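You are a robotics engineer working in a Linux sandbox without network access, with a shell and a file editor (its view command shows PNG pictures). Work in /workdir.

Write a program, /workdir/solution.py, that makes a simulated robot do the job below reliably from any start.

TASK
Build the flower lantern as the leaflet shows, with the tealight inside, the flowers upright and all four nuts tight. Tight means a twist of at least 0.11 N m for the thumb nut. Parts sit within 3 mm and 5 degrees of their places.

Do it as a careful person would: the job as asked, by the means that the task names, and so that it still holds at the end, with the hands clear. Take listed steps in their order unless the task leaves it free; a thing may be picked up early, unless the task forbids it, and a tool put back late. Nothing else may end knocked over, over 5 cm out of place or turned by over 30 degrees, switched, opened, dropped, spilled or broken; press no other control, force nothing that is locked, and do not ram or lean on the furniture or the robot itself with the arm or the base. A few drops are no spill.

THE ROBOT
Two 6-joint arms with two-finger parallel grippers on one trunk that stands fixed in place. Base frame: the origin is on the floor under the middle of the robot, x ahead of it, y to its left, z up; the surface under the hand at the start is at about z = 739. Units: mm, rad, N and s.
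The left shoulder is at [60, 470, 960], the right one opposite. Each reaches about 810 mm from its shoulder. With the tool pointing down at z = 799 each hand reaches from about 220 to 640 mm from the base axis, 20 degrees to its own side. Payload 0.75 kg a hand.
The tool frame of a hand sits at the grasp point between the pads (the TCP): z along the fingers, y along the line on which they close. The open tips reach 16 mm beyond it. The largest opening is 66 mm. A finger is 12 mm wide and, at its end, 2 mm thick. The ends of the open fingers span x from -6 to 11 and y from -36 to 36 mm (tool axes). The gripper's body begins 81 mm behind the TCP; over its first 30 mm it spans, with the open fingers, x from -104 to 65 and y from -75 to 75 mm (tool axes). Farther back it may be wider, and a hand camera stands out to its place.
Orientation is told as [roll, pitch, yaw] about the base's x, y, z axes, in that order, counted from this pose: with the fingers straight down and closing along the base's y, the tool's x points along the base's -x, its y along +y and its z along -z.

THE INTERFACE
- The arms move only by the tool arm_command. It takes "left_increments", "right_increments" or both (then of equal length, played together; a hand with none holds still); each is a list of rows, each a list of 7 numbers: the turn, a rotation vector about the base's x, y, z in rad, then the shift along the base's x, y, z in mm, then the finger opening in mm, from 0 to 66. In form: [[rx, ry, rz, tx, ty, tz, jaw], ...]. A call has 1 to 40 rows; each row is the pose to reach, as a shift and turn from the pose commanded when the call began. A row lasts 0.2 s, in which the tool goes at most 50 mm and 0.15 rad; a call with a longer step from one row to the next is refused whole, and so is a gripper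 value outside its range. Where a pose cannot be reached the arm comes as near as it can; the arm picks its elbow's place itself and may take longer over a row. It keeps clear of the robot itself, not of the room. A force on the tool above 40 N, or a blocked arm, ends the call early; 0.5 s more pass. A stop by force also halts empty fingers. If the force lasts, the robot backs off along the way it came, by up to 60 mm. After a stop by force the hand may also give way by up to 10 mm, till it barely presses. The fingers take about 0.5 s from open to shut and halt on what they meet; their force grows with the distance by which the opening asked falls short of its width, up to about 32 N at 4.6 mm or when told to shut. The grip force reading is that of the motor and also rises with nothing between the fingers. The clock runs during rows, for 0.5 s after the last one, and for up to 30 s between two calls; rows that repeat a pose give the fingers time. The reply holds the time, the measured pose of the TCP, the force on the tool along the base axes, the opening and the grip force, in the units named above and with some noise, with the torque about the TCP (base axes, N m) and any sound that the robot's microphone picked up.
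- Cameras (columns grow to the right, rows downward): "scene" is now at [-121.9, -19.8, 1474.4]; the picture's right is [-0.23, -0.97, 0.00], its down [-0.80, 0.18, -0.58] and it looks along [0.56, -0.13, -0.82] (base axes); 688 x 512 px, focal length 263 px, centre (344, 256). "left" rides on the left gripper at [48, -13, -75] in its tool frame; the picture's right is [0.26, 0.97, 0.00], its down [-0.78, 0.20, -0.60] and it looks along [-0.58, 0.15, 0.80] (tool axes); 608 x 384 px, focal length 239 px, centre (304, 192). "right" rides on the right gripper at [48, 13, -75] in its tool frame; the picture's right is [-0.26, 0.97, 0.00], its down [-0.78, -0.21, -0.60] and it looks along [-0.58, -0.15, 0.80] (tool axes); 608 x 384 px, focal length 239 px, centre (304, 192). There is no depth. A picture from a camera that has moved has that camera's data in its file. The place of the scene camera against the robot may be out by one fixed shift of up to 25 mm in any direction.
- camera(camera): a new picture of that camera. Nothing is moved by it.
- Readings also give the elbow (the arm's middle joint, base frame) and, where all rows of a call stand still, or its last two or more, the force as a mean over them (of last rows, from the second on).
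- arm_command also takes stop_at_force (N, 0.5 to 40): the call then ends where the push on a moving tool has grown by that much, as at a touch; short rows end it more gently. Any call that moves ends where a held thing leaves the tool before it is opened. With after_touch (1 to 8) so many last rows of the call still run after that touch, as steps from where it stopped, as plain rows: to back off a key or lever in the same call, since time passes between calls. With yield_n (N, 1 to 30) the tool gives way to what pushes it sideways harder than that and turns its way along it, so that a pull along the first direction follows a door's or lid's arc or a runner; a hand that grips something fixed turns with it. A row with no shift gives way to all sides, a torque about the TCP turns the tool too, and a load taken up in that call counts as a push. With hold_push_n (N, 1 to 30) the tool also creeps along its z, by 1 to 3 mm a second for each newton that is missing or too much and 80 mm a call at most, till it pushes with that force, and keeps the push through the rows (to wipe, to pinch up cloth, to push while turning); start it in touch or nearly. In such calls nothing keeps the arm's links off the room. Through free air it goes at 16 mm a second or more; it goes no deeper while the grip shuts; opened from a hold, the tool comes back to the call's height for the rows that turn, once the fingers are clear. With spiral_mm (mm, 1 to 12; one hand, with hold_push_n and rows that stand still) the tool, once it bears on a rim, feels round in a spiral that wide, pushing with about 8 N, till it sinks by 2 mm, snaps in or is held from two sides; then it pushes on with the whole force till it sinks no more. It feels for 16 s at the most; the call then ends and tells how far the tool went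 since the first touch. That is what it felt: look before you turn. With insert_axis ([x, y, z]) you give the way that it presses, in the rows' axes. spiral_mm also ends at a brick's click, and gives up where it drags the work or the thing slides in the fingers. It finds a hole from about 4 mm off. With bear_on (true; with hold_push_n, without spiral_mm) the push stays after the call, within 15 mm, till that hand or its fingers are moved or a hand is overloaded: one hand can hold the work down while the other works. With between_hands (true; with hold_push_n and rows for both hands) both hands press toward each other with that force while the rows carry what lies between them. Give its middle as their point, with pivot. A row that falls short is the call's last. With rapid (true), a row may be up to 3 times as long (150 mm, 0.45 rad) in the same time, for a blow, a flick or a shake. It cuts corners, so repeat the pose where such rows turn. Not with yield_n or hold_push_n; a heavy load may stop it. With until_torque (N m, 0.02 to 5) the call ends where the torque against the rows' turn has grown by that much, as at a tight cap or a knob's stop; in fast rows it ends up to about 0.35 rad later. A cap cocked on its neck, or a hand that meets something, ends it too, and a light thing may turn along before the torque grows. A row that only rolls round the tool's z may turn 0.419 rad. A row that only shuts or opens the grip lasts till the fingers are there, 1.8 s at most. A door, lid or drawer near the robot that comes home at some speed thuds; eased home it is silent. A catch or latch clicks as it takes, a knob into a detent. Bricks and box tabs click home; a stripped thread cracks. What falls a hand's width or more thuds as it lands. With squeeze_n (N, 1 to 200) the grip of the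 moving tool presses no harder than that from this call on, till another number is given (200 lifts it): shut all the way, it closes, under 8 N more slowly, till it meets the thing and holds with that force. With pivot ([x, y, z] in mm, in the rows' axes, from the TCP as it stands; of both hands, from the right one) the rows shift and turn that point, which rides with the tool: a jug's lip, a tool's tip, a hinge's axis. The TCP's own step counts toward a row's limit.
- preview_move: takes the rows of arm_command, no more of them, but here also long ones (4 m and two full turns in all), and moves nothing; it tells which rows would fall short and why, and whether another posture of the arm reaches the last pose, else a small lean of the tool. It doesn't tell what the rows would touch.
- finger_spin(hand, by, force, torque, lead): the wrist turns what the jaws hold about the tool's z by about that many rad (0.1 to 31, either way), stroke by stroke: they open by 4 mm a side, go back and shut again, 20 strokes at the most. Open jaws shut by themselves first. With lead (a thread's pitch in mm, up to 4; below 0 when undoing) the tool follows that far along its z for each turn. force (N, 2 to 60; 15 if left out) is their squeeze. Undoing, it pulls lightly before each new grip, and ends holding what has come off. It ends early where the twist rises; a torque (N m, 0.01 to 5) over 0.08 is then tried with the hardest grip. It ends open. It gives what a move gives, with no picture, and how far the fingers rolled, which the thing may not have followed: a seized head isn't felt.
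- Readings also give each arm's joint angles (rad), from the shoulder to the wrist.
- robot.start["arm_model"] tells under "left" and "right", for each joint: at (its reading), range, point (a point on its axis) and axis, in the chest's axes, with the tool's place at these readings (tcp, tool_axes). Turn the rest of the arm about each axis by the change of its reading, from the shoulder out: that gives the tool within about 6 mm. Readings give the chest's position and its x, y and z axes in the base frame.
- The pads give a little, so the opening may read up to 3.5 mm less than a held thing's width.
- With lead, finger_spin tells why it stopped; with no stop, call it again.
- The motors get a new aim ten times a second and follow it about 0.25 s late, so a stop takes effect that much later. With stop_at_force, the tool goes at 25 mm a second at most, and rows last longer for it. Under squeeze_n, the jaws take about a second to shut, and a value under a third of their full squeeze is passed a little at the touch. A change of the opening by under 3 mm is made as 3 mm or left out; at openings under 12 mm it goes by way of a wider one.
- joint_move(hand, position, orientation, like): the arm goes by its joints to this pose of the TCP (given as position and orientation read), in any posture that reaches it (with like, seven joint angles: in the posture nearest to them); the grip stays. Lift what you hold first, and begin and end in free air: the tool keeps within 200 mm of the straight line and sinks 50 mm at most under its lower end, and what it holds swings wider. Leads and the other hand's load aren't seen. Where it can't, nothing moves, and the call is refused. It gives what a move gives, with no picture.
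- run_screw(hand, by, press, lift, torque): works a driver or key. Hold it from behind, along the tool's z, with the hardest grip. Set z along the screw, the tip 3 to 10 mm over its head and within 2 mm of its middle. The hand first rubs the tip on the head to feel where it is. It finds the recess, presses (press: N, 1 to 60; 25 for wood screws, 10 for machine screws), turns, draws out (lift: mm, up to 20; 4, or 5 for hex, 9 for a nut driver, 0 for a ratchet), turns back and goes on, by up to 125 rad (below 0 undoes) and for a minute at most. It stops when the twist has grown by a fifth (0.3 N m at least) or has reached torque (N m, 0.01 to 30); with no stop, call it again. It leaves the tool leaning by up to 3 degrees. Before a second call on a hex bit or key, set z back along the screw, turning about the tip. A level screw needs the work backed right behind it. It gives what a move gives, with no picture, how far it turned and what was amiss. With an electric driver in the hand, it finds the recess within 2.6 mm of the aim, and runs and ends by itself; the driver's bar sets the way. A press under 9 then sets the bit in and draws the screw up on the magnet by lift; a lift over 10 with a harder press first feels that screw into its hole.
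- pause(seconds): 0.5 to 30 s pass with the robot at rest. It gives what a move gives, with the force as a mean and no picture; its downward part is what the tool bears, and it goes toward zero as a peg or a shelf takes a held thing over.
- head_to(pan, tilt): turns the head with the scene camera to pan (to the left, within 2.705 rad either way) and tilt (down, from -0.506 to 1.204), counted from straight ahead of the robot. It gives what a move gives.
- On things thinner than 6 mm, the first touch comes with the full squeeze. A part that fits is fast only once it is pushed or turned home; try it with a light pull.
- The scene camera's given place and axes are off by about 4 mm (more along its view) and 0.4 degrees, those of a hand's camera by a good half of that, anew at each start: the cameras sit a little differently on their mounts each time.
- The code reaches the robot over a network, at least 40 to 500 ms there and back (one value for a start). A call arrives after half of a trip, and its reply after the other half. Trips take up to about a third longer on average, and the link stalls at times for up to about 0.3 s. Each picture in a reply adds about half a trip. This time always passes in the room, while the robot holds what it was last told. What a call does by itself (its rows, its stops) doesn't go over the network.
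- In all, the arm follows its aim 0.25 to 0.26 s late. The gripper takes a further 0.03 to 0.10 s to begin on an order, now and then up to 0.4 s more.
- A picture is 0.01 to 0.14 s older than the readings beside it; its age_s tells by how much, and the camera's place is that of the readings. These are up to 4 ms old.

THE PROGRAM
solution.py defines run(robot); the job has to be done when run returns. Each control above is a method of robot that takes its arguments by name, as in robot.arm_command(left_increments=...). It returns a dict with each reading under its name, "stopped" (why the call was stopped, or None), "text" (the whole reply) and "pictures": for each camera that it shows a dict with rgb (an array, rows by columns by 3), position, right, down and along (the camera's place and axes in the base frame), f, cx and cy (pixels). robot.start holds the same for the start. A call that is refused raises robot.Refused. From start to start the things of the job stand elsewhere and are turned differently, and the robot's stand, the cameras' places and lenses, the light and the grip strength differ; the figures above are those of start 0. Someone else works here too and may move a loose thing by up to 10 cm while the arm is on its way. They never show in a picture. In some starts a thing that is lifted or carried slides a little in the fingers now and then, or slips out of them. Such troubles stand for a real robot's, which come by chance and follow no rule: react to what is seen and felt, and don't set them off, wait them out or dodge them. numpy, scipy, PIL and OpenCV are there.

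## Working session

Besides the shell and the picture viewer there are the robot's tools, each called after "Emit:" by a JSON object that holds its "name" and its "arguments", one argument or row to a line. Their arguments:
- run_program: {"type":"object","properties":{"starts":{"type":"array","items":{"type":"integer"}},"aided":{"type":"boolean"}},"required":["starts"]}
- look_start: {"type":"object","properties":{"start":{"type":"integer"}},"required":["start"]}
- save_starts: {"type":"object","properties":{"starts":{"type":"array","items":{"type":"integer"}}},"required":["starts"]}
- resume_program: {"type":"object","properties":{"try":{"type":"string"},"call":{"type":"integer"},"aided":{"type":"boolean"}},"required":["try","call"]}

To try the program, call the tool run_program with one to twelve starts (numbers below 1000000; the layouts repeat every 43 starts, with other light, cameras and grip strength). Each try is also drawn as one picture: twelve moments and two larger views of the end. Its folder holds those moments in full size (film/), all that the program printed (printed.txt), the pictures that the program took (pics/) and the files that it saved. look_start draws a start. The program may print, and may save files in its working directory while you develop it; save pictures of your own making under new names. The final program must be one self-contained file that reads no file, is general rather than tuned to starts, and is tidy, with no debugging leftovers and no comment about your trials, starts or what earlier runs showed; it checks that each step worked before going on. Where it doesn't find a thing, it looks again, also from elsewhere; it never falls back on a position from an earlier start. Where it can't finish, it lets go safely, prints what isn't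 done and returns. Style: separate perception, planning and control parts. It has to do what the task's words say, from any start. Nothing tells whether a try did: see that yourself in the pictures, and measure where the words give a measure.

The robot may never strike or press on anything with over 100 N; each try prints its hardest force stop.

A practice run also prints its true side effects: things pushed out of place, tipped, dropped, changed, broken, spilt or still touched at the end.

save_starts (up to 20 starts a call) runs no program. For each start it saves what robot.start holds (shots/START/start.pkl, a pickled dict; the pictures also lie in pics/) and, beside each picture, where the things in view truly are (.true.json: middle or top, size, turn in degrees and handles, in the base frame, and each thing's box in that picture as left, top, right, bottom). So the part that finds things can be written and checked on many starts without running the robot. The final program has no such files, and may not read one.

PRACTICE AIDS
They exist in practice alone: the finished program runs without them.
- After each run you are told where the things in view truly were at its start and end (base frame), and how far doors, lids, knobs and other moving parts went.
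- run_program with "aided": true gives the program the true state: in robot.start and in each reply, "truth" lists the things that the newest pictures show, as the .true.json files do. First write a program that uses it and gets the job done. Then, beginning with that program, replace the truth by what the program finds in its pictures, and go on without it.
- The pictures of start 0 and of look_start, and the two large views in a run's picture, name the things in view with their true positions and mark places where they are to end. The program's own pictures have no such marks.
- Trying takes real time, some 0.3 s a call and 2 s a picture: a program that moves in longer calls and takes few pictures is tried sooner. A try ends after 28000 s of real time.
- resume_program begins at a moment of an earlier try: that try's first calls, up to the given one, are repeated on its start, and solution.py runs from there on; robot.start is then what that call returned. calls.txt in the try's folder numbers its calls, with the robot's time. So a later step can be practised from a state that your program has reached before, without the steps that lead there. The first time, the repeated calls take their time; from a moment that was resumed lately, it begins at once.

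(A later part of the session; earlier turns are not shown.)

```bash
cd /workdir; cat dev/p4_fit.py
```

```text
# ======================================================================================
# Perception: fitting a shape to the edges in pictures
# ======================================================================================

HUE_STRESSED = 2 * np.eye(3) - np.ones((3, 3)) / 3  # so that shadows count for less


def spread_of(shift, turn):
    """Covariance of a pose from the deviations along and about the three axes."""
    return np.diag(np.r_[np.broadcast_to(shift, 3), np.broadcast_to(turn, 3)] ** 2.0)


def carried(spread, lever):
    """The covariance of a pose whose origin lies by lever from that of the given one."""
    transfer = np.eye(6)
    transfer[:3, 3:] = np.cross(np.eye(3), lever).T
    return transfer @ spread @ transfer.T


class Fit:
    """A fitted pose; support is the share of the expected edges that was found, and seen is their length in pixels."""

    def __init__(self, T, support=0.0, seen=0.0):
        self.pose, self.support, self.seen = T, support, seen


def sample(image, pixels, interpolation=cv2.INTER_LINEAR):
    pixels = pixels.astype(np.float32)
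    return cv2.remap(image, pixels[..., 0], pixels[..., 1], interpolation, borderMode=cv2.BORDER_REPLICATE)


def expected_edges(shape, T, view, others, held):
    """Where the view should show edges of the shape at T (in the tool's frame if it is held):
    pixels, normals, colours, whether they are outline, lengths, and slopes by a step of T."""
    frame = view.tool if held else np.eye(4)
    world = frame @ T
    eye = apply(inverse(world), view.eye)
    points, along, outward, colours = shape.outline(eye)
    pixels, depth = view.project(apply(world, points))
    keep = (depth > 30) & (sample(view.free, pixels[None], cv2.INTER_NEAREST)[0] > 0)
    keep[keep] = ~shape.hides(points[keep], eye)
    for other in others:
        if keep.any():
            into = inverse(other.pose)
            keep[keep] = ~other.shape.hides(apply(into @ world, points[keep]), apply(into, view.eye))
    points, along, outward, colours, pixels, depth = (a[keep] for a in (points, along, outward, colours, pixels, depth))
    way = view.project(apply(world, points + along))[0] - pixels
    normals = unit(way) @ [[0, 1], [-1, 0]]
    aside = ((view.project(apply(world, points + outward))[0] - pixels) * normals).sum(1)
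    normals[aside < 0] *= -1
    slant = -(normals * (pixels - view.centre)).sum(1) / view.f
    by_shift = np.c_[normals, slant] * (view.f / depth)[:, None] @ view.camera[:3, :3].T @ frame[:3, :3]
    slopes = np.c_[by_shift, np.cross(points @ T[:3, :3].T, by_shift)]
    return pixels, normals, colours, outward.any(1), np.linalg.norm(way, axis=1) * shape.spacing, slopes


def edges_across(view, pixels, normals, colours, is_outline, reach, count):
    """Offsets and strengths of the likeliest edges along each normal."""
    offsets = np.arange(-reach - 1.5, reach + 1.6, 0.5)
    places = pixels[:, None] + offsets[:, None] * normals[:, None]
    along = (normals @ [[0, 1], [-1, 0]])[:, None]
    image = view.rgb.astype(np.float32)
    profile = sum(sample(image, places + k * along, cv2.INTER_CUBIC) for k in (-0.9, 0, 0.9)) / 3
    change = np.linalg.norm((profile[:, 2:] - profile[:, :-2]) @ HUE_STRESSED, axis=2)
    own = np.zeros(places.shape[:2])
    for colour in np.unique(colours):
        own[colours == colour] = sample(view.colours[colour], places[colours == colour]) / 255
    before, here, after = change[:, 1:-3], change[:, 2:-2], change[:, 3:-1]
    contrast = here / (profile[:, 3:-3].mean(2) + 25)
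    inner, outer = own[:, :-6], own[:, 6:]
    plain = (colours == COLOURS.index("any"))[:, None]
    suits = np.where(is_outline[:, None], inner * (1 - 0.5 * outer * ~plain), 0.6 * np.maximum(inner, outer))
    strengths = contrast ** 2 / (contrast ** 2 + 0.15 ** 2) * (0.1 + 0.9 * suits) * ((here >= before) & (here > after))
    strengths *= sample(view.free, places[:, 3:-3], cv2.INTER_NEAREST)
    peaks = offsets[3:-3] + 0.25 * (before - after) / np.minimum(before - 2 * here + after, -1e-6)
    best = np.argsort(-strengths, axis=1)[:, :count]
    return np.take_along_axis(peaks, best, 1), np.take_along_axis(strengths, best, 1)


def group_edges(members, T, view, others, held):
    """expected_edges of several parts whose poses are given in the frame T."""
    placed, rows = [Part(member.shape, T @ member.pose) for member in members], []
    for part in placed:
        *row, slopes = expected_edges(part.shape, part.pose, view, [*others, *(p for p in placed if p is not part)], held)
        slopes[:, 3:] += np.cross(part.pose[:3, 3] - T[:3, 3], slopes[:, :3])
        rows.append((*row, slopes))
    return [np.concatenate(column) for column in zip(*rows)]


def fit_shape(shape, guess, spread, views, others=(), held=False, riders=()):
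    """The pose near the guess at which the edges of the shape, and of the parts that ride on it,
    lie best on those in the views.

    A seventh unknown, by how many pixels outlines seem too wide, is fitted along.
    """
    members = [Part(shape, np.eye(4)), *riders]
    prior = np.zeros((7, 7))
    prior[:6, :6], prior[6, 6] = spread + 1e-10 * np.eye(6), 0.2 ** 2
    firmness, T = np.linalg.inv(prior), guess
    for wide in (True, False, False):
        rows = []
        for view in views:
            pixels, normals, colours, is_outline, lengths, slopes = group_edges(members, T, view, others, held)
            if len(pixels) >= 8:
                doubt = np.sqrt(np.percentile((slopes @ spread * slopes).sum(1), 90))
                reach = np.clip(round(2.5 * doubt), 3, 28) if wide else 3
                lengths = np.minimum(lengths, 3.0)
                rows.append((np.c_[slopes, is_outline], lengths, lengths / max(6.0, lengths.sum() / 80), np.full(len(pixels), reach),
                             *edges_across(view, pixels, normals, colours, is_outline, reach, 5 if wide else 3)))
        if not rows:
            return Fit(guess)
        slopes, lengths, weights, reach, peaks, strengths = (np.concatenate(column) for column in zip(*rows))
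        back = np.r_[difference(guess, T), 0]
        steps, blurs = np.zeros((1, 7)), (0.9, 0.7, 0.6, 0.6)

        def matches(blur):
            misses = peaks.astype(np.float32) - (steps @ slopes.T).astype(np.float32)[..., None]
            return strengths.astype(np.float32) * np.exp(-0.5 * np.minimum((misses / np.float32(blur)) ** 2, 50))

        def best(blur, count):
            gain = np.log1p(matches(blur).max(2) / 0.2) @ weights
            return steps[np.argsort(0.5 * ((steps - back) @ firmness * (steps - back)).sum(1) - gain)[:count]]

        if wide:
            blur = max(1.0, np.median(reach) / 6)
            draws = np.random.default_rng(0).normal(size=(int(np.clip(4e5 / len(peaks), 60, 40 * np.median(reach))), 7))
            steps = np.vstack([steps, 1.2 * draws @ np.linalg.cholesky(prior).T])
            steps, blurs = best(blur, 10), np.geomspace(blur, 0.7, 8)
        for blur in blurs:
            shares = matches(blur)
            shares = shares / (shares.sum(2, keepdims=True) + 0.15) * (weights / (0.6 * blur) ** 2)[:, None]
            normal = (slopes.T * shares.sum(2)[:, None]) @ slopes + firmness
            steps = np.linalg.solve(normal, ((shares * peaks).sum(2) @ slopes + firmness @ back)[..., None])[..., 0]
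        steps = best(0.7, 1)
        T = moved(T, steps[0, :6])
    found = np.minimum(matches(0.8)[0].max(1) / 0.4, 1)
    counts = lengths * (0.4 + 0.6 * slopes[:, 6])
    return Fit(T, found @ counts / counts.sum(), lengths.sum())


def fit_racked(guess, shift, views, others):
    """Fits a pane that stands on its edge in a rack, where it may lean either way."""
    own = np.kron(np.eye(2), levelled(guess)[:3, :3])
    spread = own @ spread_of([shift, shift / 2, 0.7], [0.025, 0.003, 0.015]) @ own.T
    guesses = [levelled(guess) @ pose(axes=rot_x(lean)) for lean in (0.075, -0.075, 0)]
    return max((fit_shape(PANE, T, spread, views, others) for T in guesses), key=lambda fit: fit.support)


def fit_nut_on_rod(guess, views, others):
    """Fits a nut on its rod, which the last stroke may have drawn aside."""
    best = Fit(guess)
    for shift in np.vstack([np.zeros(3), 4.5 * ring_directions(6)]):
        fit = fit_shape(NUT, shifted(guess, shift), spread_of([1.5, 1.5, 1], [0.002, 0.002, 1e-4]), views, others)
        best = max(best, fit, key=lambda fit: fit.support)
        if best.support > 0.6:
            break
    return best


def fit_tipped_nut(held, view):
    """Fits a nut that is held at some other angle than was thought."""
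    middle = apply(held, NUT.middle)
    guesses = [pose(middle, rot_y(turn)) @ pose(-middle) @ held for turn in (0.35, -0.35, 0.7, -0.7)]
    spread = spread_of([1.5, 0.3, 1.5], [0.004, 0.1, 0.004])
    return max((fit_shape(NUT, T, carried(spread, T[:3, 3] - middle), [view], held=True) for T in guesses), key=lambda fit: fit.support)


def fit_held(shape, held, view, pivoted=False):
    """Fits a part in the tool's frame; between the pads it may have slid down, or turned if it was pushed.
    Where that doesn't explain the view, the part is looked for farther off."""
    pads = np.array([2.0, 0.0, 8.0])
    down = unit(-view.tool[2, :3] * [1, 0, 1])

    def search(best, spread, margin, *offsets):
        for turn, aside, slide in itertools.product(*offsets):
            guess = pose(pads + slide * down + [aside, 0, 0], rot_y(turn)) @ pose(-pads) @ held
            fit = fit_shape(shape, guess, carried(spread, guess[:3, 3] - pads), [view], held=True)
            if best is None or fit.support > best.support + margin:
                best = fit
            if best.support > 0.9:
                break
        return best

    spread = spread_of([0.5, 0.3, 0.5], [0.004, 0.03 if pivoted else 0.003 if shape is NUT else 0.015, 0.02 if shape is ROOF else 0.004])
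    spread[:3, :3] += 2.5 ** 2 * np.outer(down, down)
    near = search(None, spread, 0.08, (0, -0.1, 0.1, -0.2, 0.2) if pivoted else (0,), (0,), (0, 6, 12))
    if near.support > (0.72 if shape is PANE else 0.55):
        return near
    if shape is NUT:
        tipped = fit_tipped_nut(near.pose, view)
        return tipped if tipped.support > max(near.support + 0.15, 0.5) else near
    far = search(None, spread + spread_of([2.5, 0, 1.5], [0, 0.035, 0]), 0.02, (0, -0.1, 0.1), (0, -7, 7), (0, 9, -7))
    return far if far.support > near.support + 0.12 else near


def bore_brightness(view, T):
    """How bright the darkest spot in the bore of a nut at T is."""
    spots = box(*[np.linspace(-1.2, 1.2, 5)] * 2, (NUT_HEIGHT,))[:, None] + 0.6 * ring_directions(8)
    return sample(view.rgb[..., 0].astype(np.float32), view.project(apply(T, spots))[0]).mean(1).min() + 2


def signs_of_reversal(view, T):
    """Above 0 if the view shows a nut to be the other way up than at T, below 0 if it is that way up,
    and 0 if neither face is seen well. Only the underside, which takes the thread, is countersunk."""
    facing = unit(apply(inverse(T), view.eye) - NUT.middle)[2]
    if abs(facing) < 0.5:
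        return 0.0
    centres, image = box(*[np.linspace(-0.6, 0.6, 7)] * 2, (NUT_HEIGHT * (facing > 0),)), view.rgb.astype(np.float32)

    def rim(radius):
        inner, outer = (sample(image, view.project(apply(T, centres[:, None] + r * ring_directions(32)))[0], cv2.INTER_CUBIC)
                        for r in (radius - 0.3, radius + 0.3))
        return np.median(np.linalg.norm(outer - inner, axis=2), axis=1).max()

    countersunk = (rim(NUT_COUNTERSINK) - rim(NUT_COUNTERSINK + 1.5)) / (rim(NUT_BORE) + 1e-3)
    return np.sign(facing) * (min(countersunk, 1.0) - 0.5)
```

```bash
cd /workdir; sed -n 1,330p dev/p8_skills.py
```

```text
# ======================================================================================
# Control: the hands' skills
# ======================================================================================

PARKED = {side: pose((260, 440 * sign, 1000), POINTING_DOWN) for side, sign in SIDES.items()}
# From where the left hand surveys the bench (x, y, z, roll, pitch, yaw); the right one mirrors it.
SURVEY = ((240, 370, 1000, 0.1, 0.3, 0.2), (330, 330, 1000, 0, 0.2, -0.2), (430, 340, 980, 0.1, -0.1, 0.6),
          (530, 300, 965, 0, -0.35, -0.3), (510, 210, 975, 0.15, -0.3, 0.5), (520, 150, 965, -0.35, -0.4, -0.9),
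          (430, 130, 990, -0.35, -0.1, -1.6), (400, 200, 950, 0.05, 0.15, -2.3), (290, 130, 1020, -0.25, 0.1, -1.2),
          (250, 130, 980, -0.1, 0.15, -0.3), (350, 150, 950, 0.2, -0.2, 0.5), (450, 140, 950, -0.15, -0.25, 0.0),
          (400, 300, 1010, 0, 0.1, 2.0))
# The aim is off by these shifts in turn, where a part doesn't go in at once.
SEARCH = np.vstack([np.zeros((2, 3)), 1.2 * ring_directions(4), 2.2 * ring_directions(6) @ rot_z(0.5), 3.2 * ring_directions(6)])
STROKE = 2.7          # the wrist rolls from minus to plus this angle
FREE_RUN = 35.5       # a nut turns at least this far from the start of its thread before it meets the roof
FIRST_GAP = 5.1       # between a nut and the roof after the first stroke
NUT_OPENING = 33.0
GENTLE_SQUEEZE, FULL_SQUEEZE = 12.0, 200.0  # in N; the tealight's shell is thin
TIGHT = 0.19          # the twist, in N m, to which the nuts are tightened; the wrist's friction is part of it


class Hand:
    """An arm that takes, carries and puts the bench's parts."""

    def __init__(self, arm, planner):
        self.arm, self.side, self.planner, self.bench = arm, arm.side, planner, planner.bench
        self.part = self.grip = self.held = None  # what it holds, how, and at which pose in the tool's frame
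        self.goal = None                          # the pose, in the base's frame, at which that is to sit
        self.view = None

    # ---- moving and looking

    def load(self):
        return np.zeros((0, 3)) if self.part is None else apply(self.held, self.part.shape.skin[::7])

    def aloft(self, T):
        return self.planner.aloft(self.side, T, self.load())

    def travel(self, T):
        self.arm.follow(self.planner.way(self.side, self.arm.tool, T, self.load()))
        self.carry()

    def park(self):
        if np.linalg.norm(difference(self.arm.tool, PARKED[self.side])[:3]) > 40:
            self.travel(self.aloft(PARKED[self.side]))

    def carry(self):
        if self.part is not None:
            self.part.pose = self.arm.tool @ self.held

    def look(self):
        self.carry()
        self.view = self.arm.look()
        return self.view

    def survey(self, variant):
        """Views of this hand's half of the bench; each variant looks from somewhat elsewhere."""
        sign, views = SIDES[self.side], []
        if self.part is None:
            self.arm.jaw = FULL_OPENING
        for x, y, z, roll, pitch, yaw in SURVEY:
            place = np.array([x, y * sign, z]) + min(variant, 1) * rot_z(2.4 * variant) @ (35, 0, 0)
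            self.travel(self.aloft(pose(place, tool_axes(roll * sign, pitch, yaw * sign + 0.3 * np.sin(variant)))))
            views.append(self.look())
            if self.part is not None:
                self.view.free = self.view.uncovered(self.load())
        self.park()
        return views

    def locate(self, part, shift=3.0):
        """Corrects, by the last view, the pose of a part that stands on the bench."""
        if part is self.bench.base:
            return self.locate_lantern(shift)
        on_edge = -2 < self.bench.beyond_edge(part.pose[:3, 3]) < part.shape.radius
        flat = not on_edge and tilt_of(part.pose) < (0.1 if part.shape.turns or part in self.bench.fallen() else 0.5)
        lean = 0.003 if flat else 0.03 if part.shape.turns else 0.05
        spread = spread_of([shift, shift, 0.5 if flat else 0.9], [lean, lean, shift / max(part.shape.radius, 40)])
        if part.shape is PANE:
            fit = fit_racked(part.pose, shift, [self.view], self.bench.others(part))
        else:
            fit = fit_shape(part.shape, levelled(part.pose) if flat else part.pose, spread, [self.view], self.bench.others(part))
        log("   locate", part.shape.name, txt(fit.pose), mm(difference(fit.pose, part.pose)), "%.2f %d" % (fit.support, fit.seen))
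        debug(self.view, part.shape, fit.pose, self.bench.others(part), False, (), fit.support)
        if fit.seen > 60:
            if fit.support < (0.35 if np.linalg.norm((fit.pose - part.pose)[:3, 3]) < shift else 0.5):
                raise Trouble(f"the {part.shape.name} is not where it was")
            part.pose = fit.pose

    def locate_lantern(self, shift, pivot=None, swing=0.0):
        """Corrects the lantern's pose by the last view; it may have swung about a pivot.
        The little that shows past the held roof only serves as a check."""
        bench = self.bench
        guesses = swung(bench.base.pose, bench.base.pose[:3, 3] if pivot is None else pivot, swing)
        fit = fit_lantern(guesses, spread_of([shift, shift, max(0.5, shift / 4)], [0.003, 0.003, shift / 80]), [self.view], bench)
        debug(self.view, BASE, fit.pose, bench.others(*bench.lantern()), False, bench.riders(), fit.support)
        if fit.seen > 200 and fit.support <= 0.4:
            raise Trouble("the lantern is not where it was")
        hidden = self.part is not None and self.part.shape is ROOF
        plainly_moved = fit.seen >= 400 and np.linalg.norm((fit.pose - bench.base.pose)[:2, 3]) >= 5
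        if fit.support > 0.4 and fit.seen > 60 and (plainly_moved or not hidden):
            bench.move_base(fit.pose)

    def squared(self, held):
        """A pose in the tool's frame without what the pads don't allow."""
        axes, shape = held[:3, :3], self.part.shape
        point = apply(held, self.grip.point) * [1, 0, 1]
        axes = turn_between(axes[:, 2], unit(axes[:, 2] * [1, 0, 1])) @ axes
        if shape in (POST, PANE):
            axes = axes @ rot_z(-wrap(np.arctan2(axes[1, 0], axes[1, 1]), np.pi))
        return pose(point, axes) @ pose(-self.grip.point)

    def feel_held(self, pivoted=False):
        """Looks how the held part lies between the pads."""
        fit = fit_held(self.part.shape, self.squared(self.held), self.look(), pivoted)
        log("   held", mm(difference(fit.pose, self.held)), "%.2f %d" % (fit.support, fit.seen))
        debug(self.view, self.part.shape, fit.pose, (), True, (), fit.support)
        if fit.support < (0.22 if self.part.shape is NUT else 0.35) or not self.holds(self.grip.width):
            raise Trouble(f"the {self.part.shape.name} isn't seen between the fingers")
        self.hold_at(fit.pose)

    def hold_at(self, held):
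        """Notes the held part's pose in the tool's frame, and which grip that is if a nut has turned."""
        self.held = held
        if self.part.shape is NUT and held[:3, 2] @ self.grip.held[:3, 2] < 0.98:
            self.grip = max(GRIPS[NUT], key=lambda grip: held[:3, 2] @ grip.held[:3, 2])
        self.carry()

    # ---- taking and putting

    def holds(self, width):
        return -max(3.8, 0.15 * width) < self.arm.opening - width < 1.5 and self.arm.opening > 1.2

    def shut_on(self, shape, width):
        self.arm.set_jaw(0, squeeze_n=GENTLE_SQUEEZE if shape is TEALIGHT else FULL_SQUEEZE)
        log("   width", self.arm.opening)
        if not self.holds(width):
            raise Trouble(f"the grip missed the {shape.name}")

    def grasp(self, part, grip, tool):
        """Looks at the part from near and shuts the fingers on it; returns where the tool was to be for that."""
        arm, in_part, middle = self.arm, inverse(part.pose) @ tool, part.middle
        arm.jaw = grip.opening
        self.travel(backed(tool, STAND_OFF))
        self.look()
        self.locate(part)
        ideal = part.pose @ in_part
        may_turn = part.shape.turns or self.planner.clearance(ideal, grip.opening, self.planner.obstacles(part)) > 1.5
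        tool = ideal if may_turn else shifted(tool, part.middle - middle)
        arm.line(backed(tool, 22))
        arm.line(backed(tool, 5), 60)
        arm.settle(tool, across=1.0, along=1.0, angle=0.02, tries=6)
        log("   at grip", mm(arm.miss(tool, (0, 0, 0))))
        self.shut_on(part.shape, grip.width)
        return ideal

    def take(self, part, grip):
        arm = self.arm
        tool = self.grasp(part, grip, self.planner.taking(self.side, part, grip, self.planner.obstacles(part))[1])
        self.part, self.grip = part, grip
        self.held = self.squared(inverse(arm.tool) @ tool @ grip.held)
        into = np.kron(np.eye(2), arm.tool[:3, :3].T)
        spread = into @ spread_of([1.5, 1.5, 0.5], [0.005, 0.005, 0.02]) @ into.T
        fit = fit_shape(part.shape, self.held, spread, [self.look()], self.bench.others(part), held=True)
        log("   gripped", mm(difference(fit.pose, self.held)), "%.2f %d" % (fit.support, fit.seen))
        self.held, gripped = fit.pose, self.view
        arm.line(raised(arm.tool, LIFT), 60)
        self.feel_held()
        if part.shape is NUT:
            reversal = signs_of_reversal(gripped, gripped.tool @ fit.pose) + signs_of_reversal(self.view, part.pose)
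            log("   reversal %.2f" % reversal)
            if reversal > 0:
                self.hold_at(self.held @ pose(UP * NUT_HEIGHT, rot_y(np.pi)))

    def press(self, T, depth):
        """Goes down to depth below T, or bears on what is in the way; returns how far above T the tool then is."""
        self.arm.line(raised(T, -depth), 20, bearing=True)
        self.carry()
        return self.arm.tool[2, 3] - T[2, 3]

    def let_go(self):
        self.arm.relax()
        self.carry()
        self.arm.set_jaw(self.arm.opening + 1 + RELEASE)
        self.part = None
        self.arm.line(self.planner.drawn_in(self.side, raised(self.arm.tool, STAND_OFF)), 60)

    def ways_held(self):
        """The poses in the tool's frame to plan with: as the part is held and, if that is near enough, as it was to be."""
        off = difference(*(held @ pose(self.grip.point) for held in (self.held, self.grip.held)))
        return [self.held, self.grip.held][:2 if np.linalg.norm(off[:3]) < 5 and np.linalg.norm(off[3:]) < 0.1 else 1]

    def placing(self, places, lift=LIFT):
        """The pose in which the held part is best let go on one of the places, or None."""
        obstacles = self.planner.obstacles(self.part)
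        for held in self.ways_held():
            tool = self.planner.putting(self.side, self.part.shape, places, held, self.grip.width, obstacles, lift)[1]
            if tool is not None:
                return tool @ held

    def seating(self, seat):
        return self.placing([self.bench.seat_pose(self.part.shape, seat)], ENTRY[self.part.shape] + 12)

    def hold_over(self, places):
        """Brings the held part over the best of the places, planning anew if it is then seen to lie otherwise
        between the pads; returns the pose in which it is to be let go."""
        for _ in range(3):
            place, before = self.placing(places), self.held
            if place is None:
                break
            self.travel(raised(place @ inverse(self.held), LIFT + 5))
            self.feel_held()
            if self.held[:3, 2] @ before[:3, 2] > np.cos(0.1):
                return place
        raise Trouble(f"the {self.part.shape.name} can't be put down as it is held")

    def put(self, places):
        """Stands the held part on the best of the places."""
        part, place = self.part, self.hold_over(places)
        tipped = tilt_of(place) > 0.1
        self.arm.line(raised(place @ inverse(self.held), 8), 60)
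        left = self.press(place @ inverse(self.held), 4)
        log("   put", "%.1f" % left, self.arm.force)
        if left > 4:
            raise Trouble(f"something is in the way of the {part.shape.name}")
        self.let_go()
        part.pose = at_rest(part, places[0][2, 3])
        self.look()
        self.locate(part, 5.0 if tipped else 2.0)

    def lay_down(self):
        """Lowers the held part, however it lies between the pads, on a roomy place and lets go."""
        places, crowding = self.planner.spots(self.part.shape, self.planner.obstacles(self.part))
        height = max(FINGERTIP, self.load()[:, 2].max())
        place = places[np.argmin(crowding + stretch_cost(self.planner.stretch(self.side, places + UP * (height + Kinematics.HAND + LIFT))))]
        self.travel(pose(place + UP * (height + LIFT), POINTING_DOWN))
        self.press(pose(place + UP * height, POINTING_DOWN), 4)
        self.let_go()

    def slide(self, grip, pane, shift):
        """Slides a pane along its rack, just off the board."""
        arm = self.arm
        self.grasp(pane, grip, self.planner.taking(self.side, pane, grip, self.planner.obstacles(pane))[1])
        start, end = arm.tool, shifted(arm.tool, shift)
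        arm.line(raised(start, 3), 20, bearing=True)
        arm.line(raised(end, 3), 30, bearing=True)
        log("   slid", mm(arm.miss(end, (0, 0, 0))), arm.force)
        self.press(end, 3)
        pane.pose = shifted(pane.pose, (arm.tool - start)[:3, 3] * [1, 1, 0])
        self.let_go()
        self.look()
        self.locate(pane, 4.0)

    def drag(self, grip, route):
        """Slides the lantern over the board, by each of the route's shifts in turn, watching how it swings."""
        arm, bench = self.arm, self.bench
        tool = self.grasp(bench.base, grip, bench.base.pose @ grip.tool)
        handle, may_tip = apply(bench.base.pose, grip.point), grip.point[2] > TIPPING_HEIGHT
        in_tool, start, origin, sink = apply(inverse(tool), handle), arm.tool, bench.base.pose[:3, 3], 1.5
        bench.move_base(shifted(bench.base.pose, (apply(start, in_tool) - handle) * [1, 1, 0]))
        for shift in route[1:]:
            step = (origin + shift - bench.base.pose[:3, 3]) * [1, 1, 0]
            goal = shifted(arm.tool, apply(trailing(bench.base.pose, grip, step), grip.point) - apply(bench.base.pose, grip.point))
            goal = pose([*goal[:2, 3], start[2, 3] - sink], start[:3, :3])
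            if self.planner.stretch(self.side, wrists(goal)) > WRIST_REACH + 5:
                break
            before = arm.tool
            arm.line(goal, 60, bearing=True)
            rise = arm.tool[2, 3] - start[2, 3]
            if may_tip and rise > 6.5:
                arm.line(before, 25, bearing=True)
                break
            sink = np.clip(sink + rise - 0.4, 1, 3 if may_tip else 8)  # the pull makes the soft arm ride up
            T, handle = trailing(bench.base.pose, grip, step), apply(arm.tool, in_tool)
            bench.move_base(shifted(T, (handle - apply(T, grip.point)) * [1, 1, 0]))
            log("   drag", mm(arm.miss(goal, (0, 0, 0))), arm.force, arm.opening, "rise %.1f sink %.1f" % (arm.tool[2, 3] - start[2, 3], sink))
            if grip.width == ROD_WIDTH:
                self.look()
                self.locate_lantern(3.0, handle, 0.4)
        left = self.press(pose([*arm.tool[:2, 3], start[2, 3]], arm.tool[:3, :3]), 4)
        log("   dragged %.1f" % left)
        if left > 3.8 and grip.width == POST_WIDTH and not bench.built(PANE):
            self.keep_post(grip)
            raise Trouble("the post by which the lantern was dragged has left its pocket")
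        self.let_go()
        self.look()
        self.locate_lantern(5.0, handle, 0.4)

    def keep_post(self, handle):
        """From now on, counts the post that served as a handle as a part that is held."""
        self.part = min(self.bench.built(POST), key=lambda post: np.linalg.norm(post.middle - self.arm.tool[:3, 3]))
        self.grip = min(GRIPS[POST], key=lambda grip: abs(grip.tilt - handle.tilt))
        self.part.seat, self.held = None, self.grip.held @ pose(UP * (POCKET_FLOOR + self.grip.point[2] - handle.point[2]))

    def withdraw(self):
        """Gets clear after some trouble, with the part only if that is still held."""
        arm = self.arm
        arm.relax()
        if self.part is not None and not self.holds(self.grip.width):
            self.part = None
        if self.part is None and arm.jaw == 0:
            arm.set_jaw(arm.opening + 1 + RELEASE)
        arm.line(self.aloft(arm.tool), 60)
        self.park()

    # ---- building

    def aim(self, height):
        """The tool's pose with the held part at a height over its seat."""
        base = self.bench.base.pose
        return pose(apply(base, self.goal[:3, 3] + UP * height), rot_z(yaw_of(base)) @ self.goal[:3, :3]) @ inverse(self.held)

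    def inspect(self, shape, seat, grip):
        """Finds the lantern with the empty hand, from where it is going to build in a part."""
        self.arm.jaw = FULL_OPENING
        self.travel(self.aloft(self.planner.building(self.side, shape, seat, grip.held, grip.width, self.planner.obstacles())[1]))
        self.look()
        self.locate_lantern(7.0)

    def viewpoint(self, near):
        """A pose level with near from which the camera shows the lantern well."""
        group, best = self.bench.lantern(), (-np.inf, near)
        for shift in np.vstack([np.zeros(3), *(radius * ring_directions(8) for radius in (45, 90, 135))]):
            T = shifted(near, shift)
            if 800 - 3 * np.linalg.norm(shift) > best[0] and self.planner.stretch(self.side, wrists(T)) < WRIST_REACH:
                others = [*self.bench.others(*group, self.part), Part(self.part.shape, T @ self.held)]
                length = np.minimum(group_edges(group, np.eye(4), self.view.moved_to(T), others, False)[4], 3).sum()
                best = max(best, (min(length, 800) - 3 * np.linalg.norm(shift), T), key=lambda pair: pair[0])
        return best[1]
```

```bash
cd /workdir; cat dev/p9_task.py; cat /tmp/a326.py; cat /tmp/cal.py
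```

```text
# ======================================================================================
# The job
# ======================================================================================

MOST_STEPS, MOST_TROUBLES, MOST_TROUBLES_IN_A_ROW, MOST_DRAGS_IN_A_ROW = 100, 16, 6, 5


class Builder:
    """Does, step by step, what the state of the bench calls for."""

    def __init__(self, robot):
        arms = {side: Arm(robot, side) for side in SIDES}
        self.bench = Bench()
        self.planner = Planner(self.bench, {side: arm.kinematics for side, arm in arms.items()})
        self.hands = {side: Hand(arm, self.planner) for side, arm in arms.items()}
        self.surveys = self.drags = 0  # the drags since a part was last built in
        self.early_views = []  # kept until the arms are calibrated
        self.calibrated = self.started = False

    def hand(self, side):
        """The hand of that side, with the other one out of its way."""
        for hand in self.hands.values():
            if hand.side != side:
                hand.park()
        return self.hands[side]

    def calibrate(self, views):
        """Finds the cameras' colour casts, the arms' errors and the board, by which the frame is levelled."""
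        for side, hand in self.hands.items():
            own = [view for view in views if view.side == side]
            hand.arm.balance = white_balance(own)
            for view in own:
                view.balance = hand.arm.balance
        calibrate(views, [view.free for view in views])
        board = find_board(views)
        self.bench.board = levelled(board)
        for hand in self.hands.values():
            hand.arm.kinematics.stand = self.bench.board @ inverse(board)
        for view in views:
            view.locate()
        self.calibrated = True

    def look_round(self):
        """Surveys the bench with both hands, and again from elsewhere while a part is missing."""
        for hand in self.hands.values():
            hand.withdraw()
        views = []
        for _ in range(2):
            views += [view for side in SIDES for view in self.hand(side).survey(self.surveys)]
            self.surveys += 1
            if not self.calibrated:
                self.early_views += views
                self.calibrate(self.early_views)
                self.early_views = []
            take_stock(views, self.bench, [hand.part for hand in self.hands.values() if hand.part], not self.started)
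            if not any(self.bench.missing(shape) for shape in SEATS):
                break

    def shift(self, sites, parts, users=None):
        """Shifts one of the parts, or else a neighbour that keeps the hands from it; tells whether it could."""
        plans = [sites.shifting(part, users) for part in parts]
        if all(plan[0] == np.inf for plan in plans):
            plans += [sites.shifting(other, keep_clear=[part]) for part in parts for other in self.planner.hindering(part)]
        cost, part, side, grip, place = min(plans, key=lambda plan: plan[0])
        if cost == np.inf:
            return False
        log("SHIFT", part.shape.name, txt(part.pose), "->", txt(place), side, "%.0f" % np.degrees(grip.tilt), "%.1f" % cost)
        hand = self.hand(side)
        hand.take(part, grip)
        if hand.placing([place]) is not None:
            hand.put([place])
        return True

    def set_down(self, hand):
        """Stands what a hand holds on a free place, a pane in a rack."""
        part, bench = hand.part, self.bench
        if part.shape is PANE:
            places = [rack.pose for rack in bench.racks if not any(rack in bench.racks_of(pane) for pane in bench.loose(PANE))]
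        else:
            holds = [(0, hand.side, held, hand.grip.width) for held in hand.ways_held()]
            places = [self.planner.setting_down(part, holds, [(hand.side, grip) for grip in BUILDING_GRIPS[part.shape][::2]])[2]]
        if places and places[0] is not None:
            return self.hand(hand.side).put(places)
        if part.shape is not PANE:
            self.hand(hand.side).lay_down()
        raise Trouble(f"no place was found to stand the {part.shape.name} on")

    def go_on_with(self, hand):
        """Builds in, or else sets down, what a hand holds after some trouble."""
        shape = hand.part.shape
        if shape is self.bench.due() and hand.grip in BUILDING_GRIPS[shape] and (shape is PANE or not hand.part.retried):
            hand.part.retried = True
            for seat in self.bench.open_seats(shape):
                if hand.seating(seat) is not None:
                    return self.hand(hand.side).build(seat)
        self.set_down(hand)

    def retighten(self, nut):
        """Goes on with a nut that is on its rod; tells whether a hand reaches it."""
        grip, obstacles = BUILDING_GRIPS[NUT][0], self.planner.obstacles(nut)
        cost, side = min((self.planner.building(side, NUT, nut.seat, grip.held, grip.width, obstacles)[0], side) for side in SIDES)
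        if cost == np.inf:
            return False
        self.drags = 0
        self.hand(side).return_to(nut)
        self.hands[side].screw_down(nut)
        return True

    def move_lantern(self, sites):
        """Clears the lantern's route of one part or, if it is clear, drags the lantern."""
        blockers = sites.blockers()
        if blockers:
            sizes = sorted({part.shape.radius for part in blockers}, reverse=True)
            if not any(self.shift(sites, [part for part in blockers if part.shape.radius == size]) for size in sizes):
                raise Trouble(f"the {blockers[0].shape.name} can't be cleared out of the lantern's way")
            return
        if self.drags >= MOST_DRAGS_IN_A_ROW:
            raise Trouble(f"no place for the lantern lets the hands build in the {self.bench.due().name}")
        self.drags += 1
        side, grip, route = self.planner.dragging(sites.shifts[sites.next_route])
        log("DRAG", txt(self.bench.base.pose), route[-1], len(route), "of", len(sites.next_route), side, grip.point, "%.0f" % np.degrees(grip.tilt))
        self.hand(side).drag(grip, route)

    def step(self):
        bench, planner, shape = self.bench, self.planner, self.bench.due()
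        for hand in self.hands.values():
            if hand.part is not None:
                return self.go_on_with(hand)
        if shape is None or any(self.retighten(nut) for nut in bench.slack_nuts()):
            return
        if bench.open_seats(shape) and not bench.loose(shape):
            raise Trouble(f"no {shape.name} was found")
        self.started = True
        slide = planner.next_slide()
        if slide:
            return self.hand(slide[0]).slide(*slide[1:])
        sites = Sites(planner)
        if sites.hopeless():
            raise Trouble(f"the {shape.name}'s seat is out of the hands' reach")
        if bench.fallen() and self.shift(sites, bench.fallen()):
            return
        if len(sites.next_route) > 1:
            return self.move_lantern(sites)
        options = planner.building_options(shape)
        for seat, ways in options.items():
            plan = planner.direct(bench.loose(shape), ways)
            if plan is not None:
                part, side, grip = plan
                log("BUILD", shape.name, txt(part.pose), "seat", seat, side, "%.0f" % np.degrees(grip.tilt))
                if shape is ROOF:
                    self.hand(side).inspect(shape, seat, grip)
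                self.hand(side).take(part, grip)
                self.drags = 0
                return self.hands[side].build(seat) if self.hands[side].grip is grip else None
        users = [way[1:] for way in next(iter(options.values()), [])[:6]]
        if users and shape is not PANE and self.shift(sites, bench.loose(shape), users):
            return
        sites = Sites(planner, stay=False)
        if len(sites.next_route) == 1:
            raise Trouble(f"no way was found to build in the {shape.name}")
        self.move_lantern(sites)

    def undone(self):
        left = [f"{len(self.bench.open_seats(shape))} x {shape.name} not built in" for shape in SEATS if self.bench.open_seats(shape)]
        return left + ["a nut not tight" for _ in self.bench.slack_nuts()]

    def work(self, setbacks):
        """Builds until all is done or there has been too much trouble, that is, one of the setbacks."""
        troubles, in_a_row, unsure = 0, 0, True
        for hand in self.hands.values():
            hand.arm.take_charge()
        for _ in range(MOST_STEPS):
            if not self.undone() or troubles >= MOST_TROUBLES or in_a_row >= MOST_TROUBLES_IN_A_ROW:
                break
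            try:
                if unsure:
                    self.look_round()
                self.step()
                in_a_row, unsure = 0, False
            except setbacks as trouble:
                print(f"Trouble: {trouble}.")
                log_trouble()
                troubles, in_a_row, unsure = troubles + 1, in_a_row + 1, True

    def finish(self, setbacks):
        """Sets down whatever is still held and takes the hands away."""
        for hand, way in itertools.product(self.hands.values(), (self.set_down, Hand.lay_down)):
            try:
                hand.withdraw()
                if hand.part is not None:
                    way(hand)
                    hand.park()
            except setbacks as trouble:
                print(f"Trouble: {trouble}.")


def run(robot):
    builder, setbacks = Builder(robot), (Trouble, robot.Refused)
    builder.work(setbacks)
    builder.finish(setbacks)
    print("Not done: " + ", ".join(builder.undone()) + "." if builder.undone() else "The lantern is built.")
exec(open('/tmp/cal.py').read())
R,B,bench=prep('049_start326')
print([c for c in R.cams if 420<c<450])
complete(bench,standing(398,-97,bench.level,np.radians(16)),(POST,))
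p=Part(TEALIGHT,bench.seat_pose(TEALIGHT,0)); p.seat=0; bench.parts.append(p)
v=R.view(332,15)
f=fit_lantern([standing(398+dx,-97+dy,bench.level,np.radians(16)) for dx in (0,-10,10) for dy in (0,10,-10)],spread_of([5,5,1],[.003,.003,.1]),[v],bench); print('lantern',txt(f.pose),f.support); bench.move_base(f.pose)
H=B.hands['right']; H.part=Part(PANE,np.eye(4))
T=R.view(343,2).tool; tilt=np.arccos(-T[2,2]); print('tool at grip',txt(T),T[:3,0],T[:3,2])
H.grip=min(GRIPS[PANE],key=lambda g:np.linalg.norm((T@g.held)[:3,2]-UP)); print('grip',np.degrees(H.grip.tilt)); H.held=H.grip.held
def desc(held):
    pads=apply(inverse(held),np.array([2.,0,8])); d=difference(held,H.grip.held)
    return 'turn %.2f pads in pane x %.1f z %.1f'%(d[4],pads[0],pads[2])
def wide(v,held):
    pads=np.array([2.,0,8]); best=None
    sp=spread_of([3,.3,3],[.004,.05,.004])
    for turn in np.arange(-1.4,1.41,0.1):
        g=pose(pads,rot_y(turn))@pose(-pads)@held
        f=fit_shape(PANE,g,carried(sp,g[:3,3]-pads),[v],held=True)
        if best is None or f.support>best.support: best=f
    return best
ims=[]
def draw(v,helds):
    im=((v.rgb[...,::-1]/255.)**0.7*255).astype(np.uint8)[:280,200:420].copy(); im=cv2.resize(im,None,fx=1.45,fy=1.45)
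    for h,col in helds:
        for q in expected_edges(PANE,h,v,[],True)[0]: cv2.circle(im,tuple(int(a) for a in ((q-[200,0])*1.45)),1,col,-1)
    cv2.putText(im,str(v.n),(4,16),0,0.55,(0,255,255),2); ims.append(im)
for n,piv in ((345,0),(347,0),(350,0),(355,1),(359,1),(429,0),(432,0),(435,1)):
    if n not in R.byc: n-=1
    v=R.view(n,2); f=fit_held(PANE,H.squared(H.held),v,bool(piv)); H.held=f.pose; w=wide(v,H.grip.held)
    loc=inverse(bench.base.pose)@v.tool@w.pose
    print(n,'prog: %s %.2f'%(desc(f.pose),f.support),'| wide: %s %.2f'%(desc(w.pose),w.support),'| in lantern',loc[:3,3].round(1),'up',loc[:3,2].round(2))
    draw(v,[(f.pose,(0,0,255)),(w.pose,(0,255,0))])
sheet(ims,4)
exec(open('/workdir/dev/offf.py').read())
def prep(run):
    global log
    R=FRun(run); B=R.B; log=lambda *a,**k:None; f='/tmp/cal_%s.pkl'%run
    if not os.path.exists(f):
        B.calibrate(R.views(0,62)); pickle.dump({s:(h.arm.kinematics.errors,h.arm.kinematics.stand,h.arm.balance) for s,h in B.hands.items()}|{'board':B.bench.board},open(f,'wb'))
    c=pickle.load(open(f,'rb')); B.bench.board=c['board']
    for s,h in B.hands.items(): h.arm.kinematics.errors,h.arm.kinematics.stand,h.arm.balance=c[s]
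    return R,B,B.bench
def complete(bench,T,shapes=(POST,PANE,ROOF)):
    bench.base.pose=T
    for sh in shapes:
        for k in range(len(SEATS[sh])):
            p=Part(sh,bench.seat_pose(sh,k)); p.seat=k; bench.parts.append(p)
def sheet(ims,n=4,out='/tmp/o.png'):
    ims=list(ims)
    while len(ims)%n: ims.append(0*ims[0])
    cv2.imwrite(out,np.vstack([np.hstack(ims[k:k+n]) for k in range(0,len(ims),n)]))
```

```bash
cd /workdir; sed -n 330,470p dev/p8_skills.py
```

```text
        return best[1]

    def bring(self, seat):
        """Brings the held part near a seat and finds how the two lie."""
        bench, shape = self.bench, self.part.shape
        if shape is NUT:
            self.square_nut()
        place = self.seating(seat)
        if place is None:
            raise Trouble(f"the {shape.name} can't be built in as it is held")
        axes = (inverse(bench.base.pose) @ place)[:3, :3]
        self.goal = pose(SEATS[shape][seat][:3, 3], axes)
        if shape is NUT:
            self.goal[:3, :3] = rot_z(self.arm.postures([place @ inverse(self.held)])[0][5] + STROKE) @ axes
        self.travel(self.viewpoint(self.aloft(self.aim(ENTRY[shape] + 12))))
        self.feel_held()
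        self.locate_lantern(4.0)

    def hover(self, entry, offset, pivoted):
        """Sets the held part just over the height at which something guides it to its seat; returns the
        tool's pose at the touch."""
        arm, guided = self.arm, entry < ENTRY[self.part.shape]
        arm.line(self.aim(entry + 6), 25, guided)
        self.feel_held(pivoted)
        self.locate_lantern(1.5)
        over = shifted(self.aim(entry + 3), offset)
        arm.line(over, 20, guided)
        arm.settle(over, self.held[:3, 3], across=0.7, tries=3, bearing=guided)
        log("   above", mm(arm.miss(over, self.held[:3, 3])), arm.force, arm.bias * 1e3)
        return raised(over, -3)

    def went_straight(self, entry):
        """Whether the held part is seen to be in its guides, and not just to have turned or slid between the pads."""
        before = self.held
        self.feel_held(True)
        turn = np.linalg.norm(difference(self.held, before)[3:])
        log("   straight %.3f %.1f" % (turn, self.arm.tool[2, 3] - self.aim(entry)[2, 3]))
        return turn < 0.045 and self.arm.tool[2, 3] < self.aim(entry)[2, 3] - 2.5

    def feed(self, entry, offsets):
        """Sets the held part into what guides it from a height over its seat on, searching if it lands on the rim."""
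        for k, offset in enumerate(offsets):
            left = self.press(self.hover(entry, offset, k > 0), 7)
            log("   in %.1f" % left, self.arm.force)
            if left < -3.7 and (self.arm.force[2] < 9 or entry < 10) and (self.part.shape is not PANE or self.went_straight(entry)):
                return
            if self.part.shape is ROOF and left > 1:  # the rods are higher than they seemed
                self.bench.move_base(raised(self.bench.base.pose, min(left - 1, 4)))
            self.arm.line(self.aim(entry + 11), 30, bearing=True)
        raise Trouble(f"the {self.part.shape.name} doesn't go in")

    def lower(self):
        """Leads the held part down to its seat."""
        arm, shape = self.arm, self.part.shape
        if ENTRY[shape] > 30:
            if any(self.press(self.aim(ENTRY[shape] - depth), 0) > 5 for depth in (17, 29)):
                raise Trouble(f"the {shape.name} jams")
            arm.line(self.aim(18), 45, bearing=True)
            log("   down", mm(arm.miss(self.aim(18), self.held[:3, 3])), arm.force)
        if shape is POST:
            self.feed(BASE_TOP - POCKET_FLOOR, 0.6 * SEARCH[:12])
        for depth in (4, 6, 8):
            left = self.press(self.aim(0), depth)
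            log("   seat %.1f" % left, arm.force)
            if left < (2.0 if depth < 8 else 3.6):
                return
            arm.line(raised(arm.tool, 6), 30, bearing=True)
        raise Trouble(f"the {shape.name} doesn't go home")

    def build(self, seat):
        """Builds in the held part."""
        part, bench = self.part, self.bench
        self.bring(seat)
        if part.shape is NUT:
            return self.screw_on(seat)
        self.travel(self.aim(ENTRY[part.shape] + 16))
        self.feed(ENTRY[part.shape], SEARCH)
        self.lower()
        self.let_go()
        part.seat, part.pose = seat, bench.seat_pose(part.shape, seat)
        try:
            self.look()
            self.locate_lantern(2.0)
            seen = look_at_seat(part.shape, seat, [self.view], bench, bench.others(part), 0.4, 9.0)
            if seen is None or seen.seat is None:
                raise Trouble(f"the {part.shape.name} doesn't sit in its place")
        except Trouble:
            part.seat = None
            raise

    # ---- the nuts

    def square_nut(self):
        """Takes the held nut to lie exactly along the tool, unless it was seen to have tipped."""
        if self.grip not in BUILDING_GRIPS[NUT]:
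            raise Trouble("the nut has tipped between the fingers")
        self.held = pose(self.held[:3, 3], self.grip.held[:3, :3])

    def sight_rod(self, seat):
        """Corrects the lantern's place by a rod's tip, seen from two sides past the held nut: the roof has play."""
        bench = self.bench
        self.travel(self.planner.drawn_in(self.side, self.aim(ENTRY[NUT] + 35)) @ pose(axes=rot_z(np.pi)))
        views = [self.look()]
        self.arm.roll(-np.pi)
        views.append(self.look())
        for view in views:
            view.free = view.uncovered(self.load(), margin=2)
        self.locate_lantern(1.5)
        tip = bench.base.pose @ pose(ROD_PLACES[seat] + UP * (ROD_TOP - ROD_TIP.height))
        fit = fit_shape(ROD_TIP, tip, spread_of(1.3, 1e-4), views)
        log("   tip", mm(difference(fit.pose, tip))[:3], "%.2f %d" % (fit.support, fit.seen), *[(fit_shape(ROD_TIP, tip, spread_of([1.3, 1.3, 0.01], 1e-4), [v]).pose - tip)[:2, 3] for v in views])
        debug(self.view, ROD_TIP, fit.pose, (), False, (), fit.support)
        if fit.support < 0.35:
            raise Trouble("the rod's tip isn't seen")
        bench.move_base(shifted(bench.base.pose, (fit.pose - tip)[:3, 3] * [1, 1, 0]))

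    def line_up(self, offset):
        """Sets the held nut just over its rod; returns the tool's pose at the touch. The aim has to be true:
        the jolt with which the thread takes a nut that is held aside can throw a post out of its pocket."""
        arm = self.arm
        for _ in range(5):
            arm.line(self.aim(ENTRY[NUT] + 10), 50)
            self.feel_held()
            self.square_nut()
            over = shifted(self.aim(ENTRY[NUT] + 3.5), offset)
            arm.line(raised(over, 0.5), 20)
            arm.settle(over, self.held[:3, 3], across=0.6, along=2.0, tries=4)
            log("   above", mm(arm.miss(over, self.held[:3, 3])), arm.force, self.held[:3, 3])
            if np.hypot(*arm.miss(over, self.held[:3, 3])[:2]) < 0.8:
                return raised(over, -3.5)
        raise Trouble("the nut can't be lined up with its rod")

    def seems_on_rod(self, seat):
        beside, over = nut_from_seat(self.part, seat, self.view, self.bench)
        return beside < 2.8 and over < ENTRY[NUT] - 1.2

    def has_caught(self, seat, before):
        """Whether the thread has taken the held nut. The rod then darkens the bore, which had the brightness before;
        if neither that nor the nut's place tells, a light pull does."""
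        arm, start = self.arm, self.arm.tool
        self.feel_held()
```

```bash
cd /workdir; cat runs/049_start326/printed.txt | head -40; sed -n 326,365p runs/049_start326/calls.txt | cut -c1-200; grep -n "PANE" dev/p6_plan.py dev/p2_shapes.py
```

```text
Trouble: the pane doesn't go home.
Trouble: the lantern is not where it was.
Trouble: the pane jams.
Trouble: the pane jams.
Trouble: the pane jams.
Trouble: the pane jams.
Trouble: the pane jams.
Trouble: the right arm was stopped: stopped in row 15 (right hand): the held thing left the tool; the commanded pose is now the measured one.
Trouble: no pane was found.
Not done: 2 x pane not built in, 1 x roof not built in, 4 x nut not built in.
326 487.1 s arm_command
327 489.2 s arm_command
328 491.5 s arm_command
329 492.4 s arm_command
330 493.5 s arm_command
331 495.6 s arm_command
332 495.8 s camera
333 501.7 s arm_command
334 501.9 s camera
335 503.6 s arm_command
336 505.1 s arm_command
337 506.0 s arm_command
338 507.0 s arm_command
339 507.9 s arm_command
340 508.8 s arm_command
341 509.7 s arm_command
342 510.8 s arm_command
343 511.0 s camera
344 512.9 s arm_command
345 513.1 s camera
346 516.9 s arm_command
347 517.1 s camera
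348 519.3 s arm_command
349 520.8 s arm_command
350 521.0 s camera
351 523.4 s arm_command
352 525.4 s arm_command
353 527.2 s arm_command
354 528.4 s arm_command
355 528.5 s camera
356 531.6 s arm_command
357 532.5 s arm_command
358 534.0 s arm_command
359 534.2 s camera
360 537.1 s arm_command
361 538.9 s arm_command
362 541.0 s arm_command
363 544.9 s arm_command
364 547.0 s arm_command
365 551.1 s arm_command
dev/p6_plan.py:18:PANE_SLIDE = 38.0  # how far off its middle a rack still holds a pane
dev/p6_plan.py:47:    PANE: [Grip(UP * (PANE_HEIGHT - 12), (2, 0, 2 if abs(t) < 0.3 else 7), PANE_THICKNESS, t) for t in tilts(-30, 30)],
dev/p6_plan.py:52:MOST_TILT = {TEALIGHT: 0.1, POST: 0.6, PANE: 0.6, ROOF: 0.6, NUT: 0.0}
dev/p6_plan.py:270:        near = [other for other in self.neighbours(part) if other.shape is not PANE]
dev/p6_plan.py:279:            goal = 0 if hemmed_in is None else PANE_SLIDE * np.sign(along @ (rack.middle - hemmed_in.middle))
dev/p6_plan.py:287:        slides = map(self.sliding, self.bench.loose(PANE) if self.bench.built(TEALIGHT) else ())
dev/p6_plan.py:291:                slides = (self.sliding(other, part) for other in near if other.shape is PANE)
dev/p6_plan.py:302:            for height, depth, width, turns in kinds + [(ROD_TOP - 5, 12, ROD_WIDTH, 16)] * bool(bench.built(PANE)):
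dev/p6_plan.py:375:                          np.min([self.gaps(part.skin[::9], True) for part in self.bench.racks + self.bench.loose(PANE)], 0) - 20)
dev/p6_plan.py:380:        self.gap_to = {part: self.gaps(part.skin[::5], part.shape is POST) for part in self.bench.loose() if part.shape not in (BASE, PANE)}
dev/p6_plan.py:435:            relays = [np.inf if shape is PANE else self.relay_costs(side, part) for part in parts]
dev/p6_plan.py:452:        late = PANE not in steps_from(shape) or self.bench.built(PANE)
dev/p2_shapes.py:134:PANE_WIDTH, PANE_THICKNESS, PANE_HEIGHT = 68.0, 4.0, 85.0
dev/p2_shapes.py:180:PANE = Shape("pane", "reddish", 1.0, 2).block((PANE_WIDTH, PANE_THICKNESS, PANE_HEIGHT), colour="rosy").finish()
```

```bash
cd /workdir; cat /tmp/pp.py; ls runs/049_start326/pics | grep png | awk -F_ '$1>=290 && $1<=450' | tr '\n' ' '; sed -n 20,60p dev/p6_plan.py
```

```text
import sys,glob,os,cv2,numpy as np
run=sys.argv[1]; a,b=int(sys.argv[2]),int(sys.argv[3]); d='/workdir/runs/'+run
cams=[int(l.split()[0]) for l in open(d+'/calls.txt') if l.split()[-1]=='camera']
pics=sorted((int(os.path.basename(f).split('_')[0]),os.path.getmtime(f),f) for f in glob.glob(d+'/pics/*.png') if not os.path.basename(f).startswith('000_'))
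ims=[]
for n,p in zip(cams,pics):
    if a<=n<=b:
        im=cv2.imread(p[2]); im=((im/255.)**0.7*255).astype(np.uint8); im=cv2.resize(im,(426,269),interpolation=cv2.INTER_AREA); cv2.putText(im,str(n)+' '+os.path.basename(p[2]),(4,16),0,0.5,(0,255,255),1); ims.append(im)
while len(ims)%3: ims.append(np.zeros_like(ims[0]))
cv2.imwrite(sys.argv[4] if len(sys.argv)>4 else '/tmp/o.png',np.vstack([np.hstack(ims[k:k+3]) for k in range(0,len(ims),3)]))
291_right.png 297_right.png 300_right.png 305_right.png 307_right.png 309_right.png 315_right.png 319_left.png 339_left.png 342_right.png 351_right.png 353_right.png 355_right.png 358_right.png 364_right.png 373_right.png 375_right.png 384_right.png 386_right.png 389_right.png 392_right.png 397_right.png 401_right.png 418_left.png 420_left.png 423_left.png 425_left.png 427_left.png 429_left.png 431_left.png 433_left.png 435_left.png 437_left.png 439_left.png 441_left.png 443_left.png 447_right.png 449_right.png TIPPING_HEIGHT = 100.0  # pulled above it, the lantern tips unless the pads face the way that it goes


@functools.lru_cache
def hand_model(opening):
    """The planes of the hand's convex pieces, and points along their edges."""
    fingers = [finger_corners(opening, sign) for sign in (-1, 1)]
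    halfway = [np.unique((corners[:, None] + corners).reshape(-1, 3) / 2, axis=0) for corners in HAND_BLOCKS]
    return [convex(corners) for corners in (*fingers, *HAND_BLOCKS)], np.vstack(fingers + halfway)


class Grip:
    """A way to hold a shape: the tool's pose in the shape's frame, and the width between the pads."""

    def __init__(self, point, in_tool, width, tilt, yaw=0.0, gap=9.0):
        self.tool = pose(point, tool_axes(0, -tilt, yaw)) @ pose(-np.array(in_tool, float))
        self.held = inverse(self.tool)
        self.point, self.width, self.tilt = point, width, tilt
        self.opening = min(FULL_OPENING, width + 2 * gap)


def tilts(least, most):
    return np.radians([t for t in (*range(-90, -10, 10), *range(-10, 30, 5), *range(30, 91, 10)) if least <= t <= most])


GRIPS = {
    POST: [Grip(UP * (POST_HEIGHT - 15), (2, 0, 4 if abs(t) < 0.65 else 11), POST_WIDTH, t) for t in tilts(-60, 60)],
    PANE: [Grip(UP * (PANE_HEIGHT - 12), (2, 0, 2 if abs(t) < 0.3 else 7), PANE_THICKNESS, t) for t in tilts(-30, 30)],
    ROOF: [Grip(UP * 22, (1, 0, 6), 2 * KNOB_RADIUS, t, yaw) for t in tilts(0, 30) for yaw in np.arange(4) * np.pi / 8],
    NUT: [Grip(UP * NUT_HEIGHT / 2, (0.5, 0, 12.5), 2 * NUT_RADIUS, t, gap=7) for t in (*tilts(-80, 60), *wrap(tilts(-80, 60) + np.pi))],
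    TEALIGHT: [Grip(UP * 15, (1.5, 0, 11), 2 * TEALIGHT_RADIUS, t) for t in np.radians(range(-90, 91, 5))],
}
MOST_TILT = {TEALIGHT: 0.1, POST: 0.6, PANE: 0.6, ROOF: 0.6, NUT: 0.0}
BUILDING_GRIPS = {shape: [grip for grip in grips if abs(grip.tilt) <= MOST_TILT[shape]] for shape, grips in GRIPS.items()}


def as_released(shape, held):
    """The pose, over its place on the board, in which a held part is let go: a round one that is held at
    a steep angle is left to tip onto its foot or, where the hand can't lean that far, laid on its side or head."""
    tilt = np.arctan2(-held[2, 0], -held[2, 2])
    if shape.turns or abs(tilt) < 0.6:
```

```bash
cd /workdir; python3 /tmp/pp.py 049_start326 300 360 /tmp/o.png; ls runs/049_start326
```

```text
calls.txt
film
film.png
pics
printed.txt
solution.py
```

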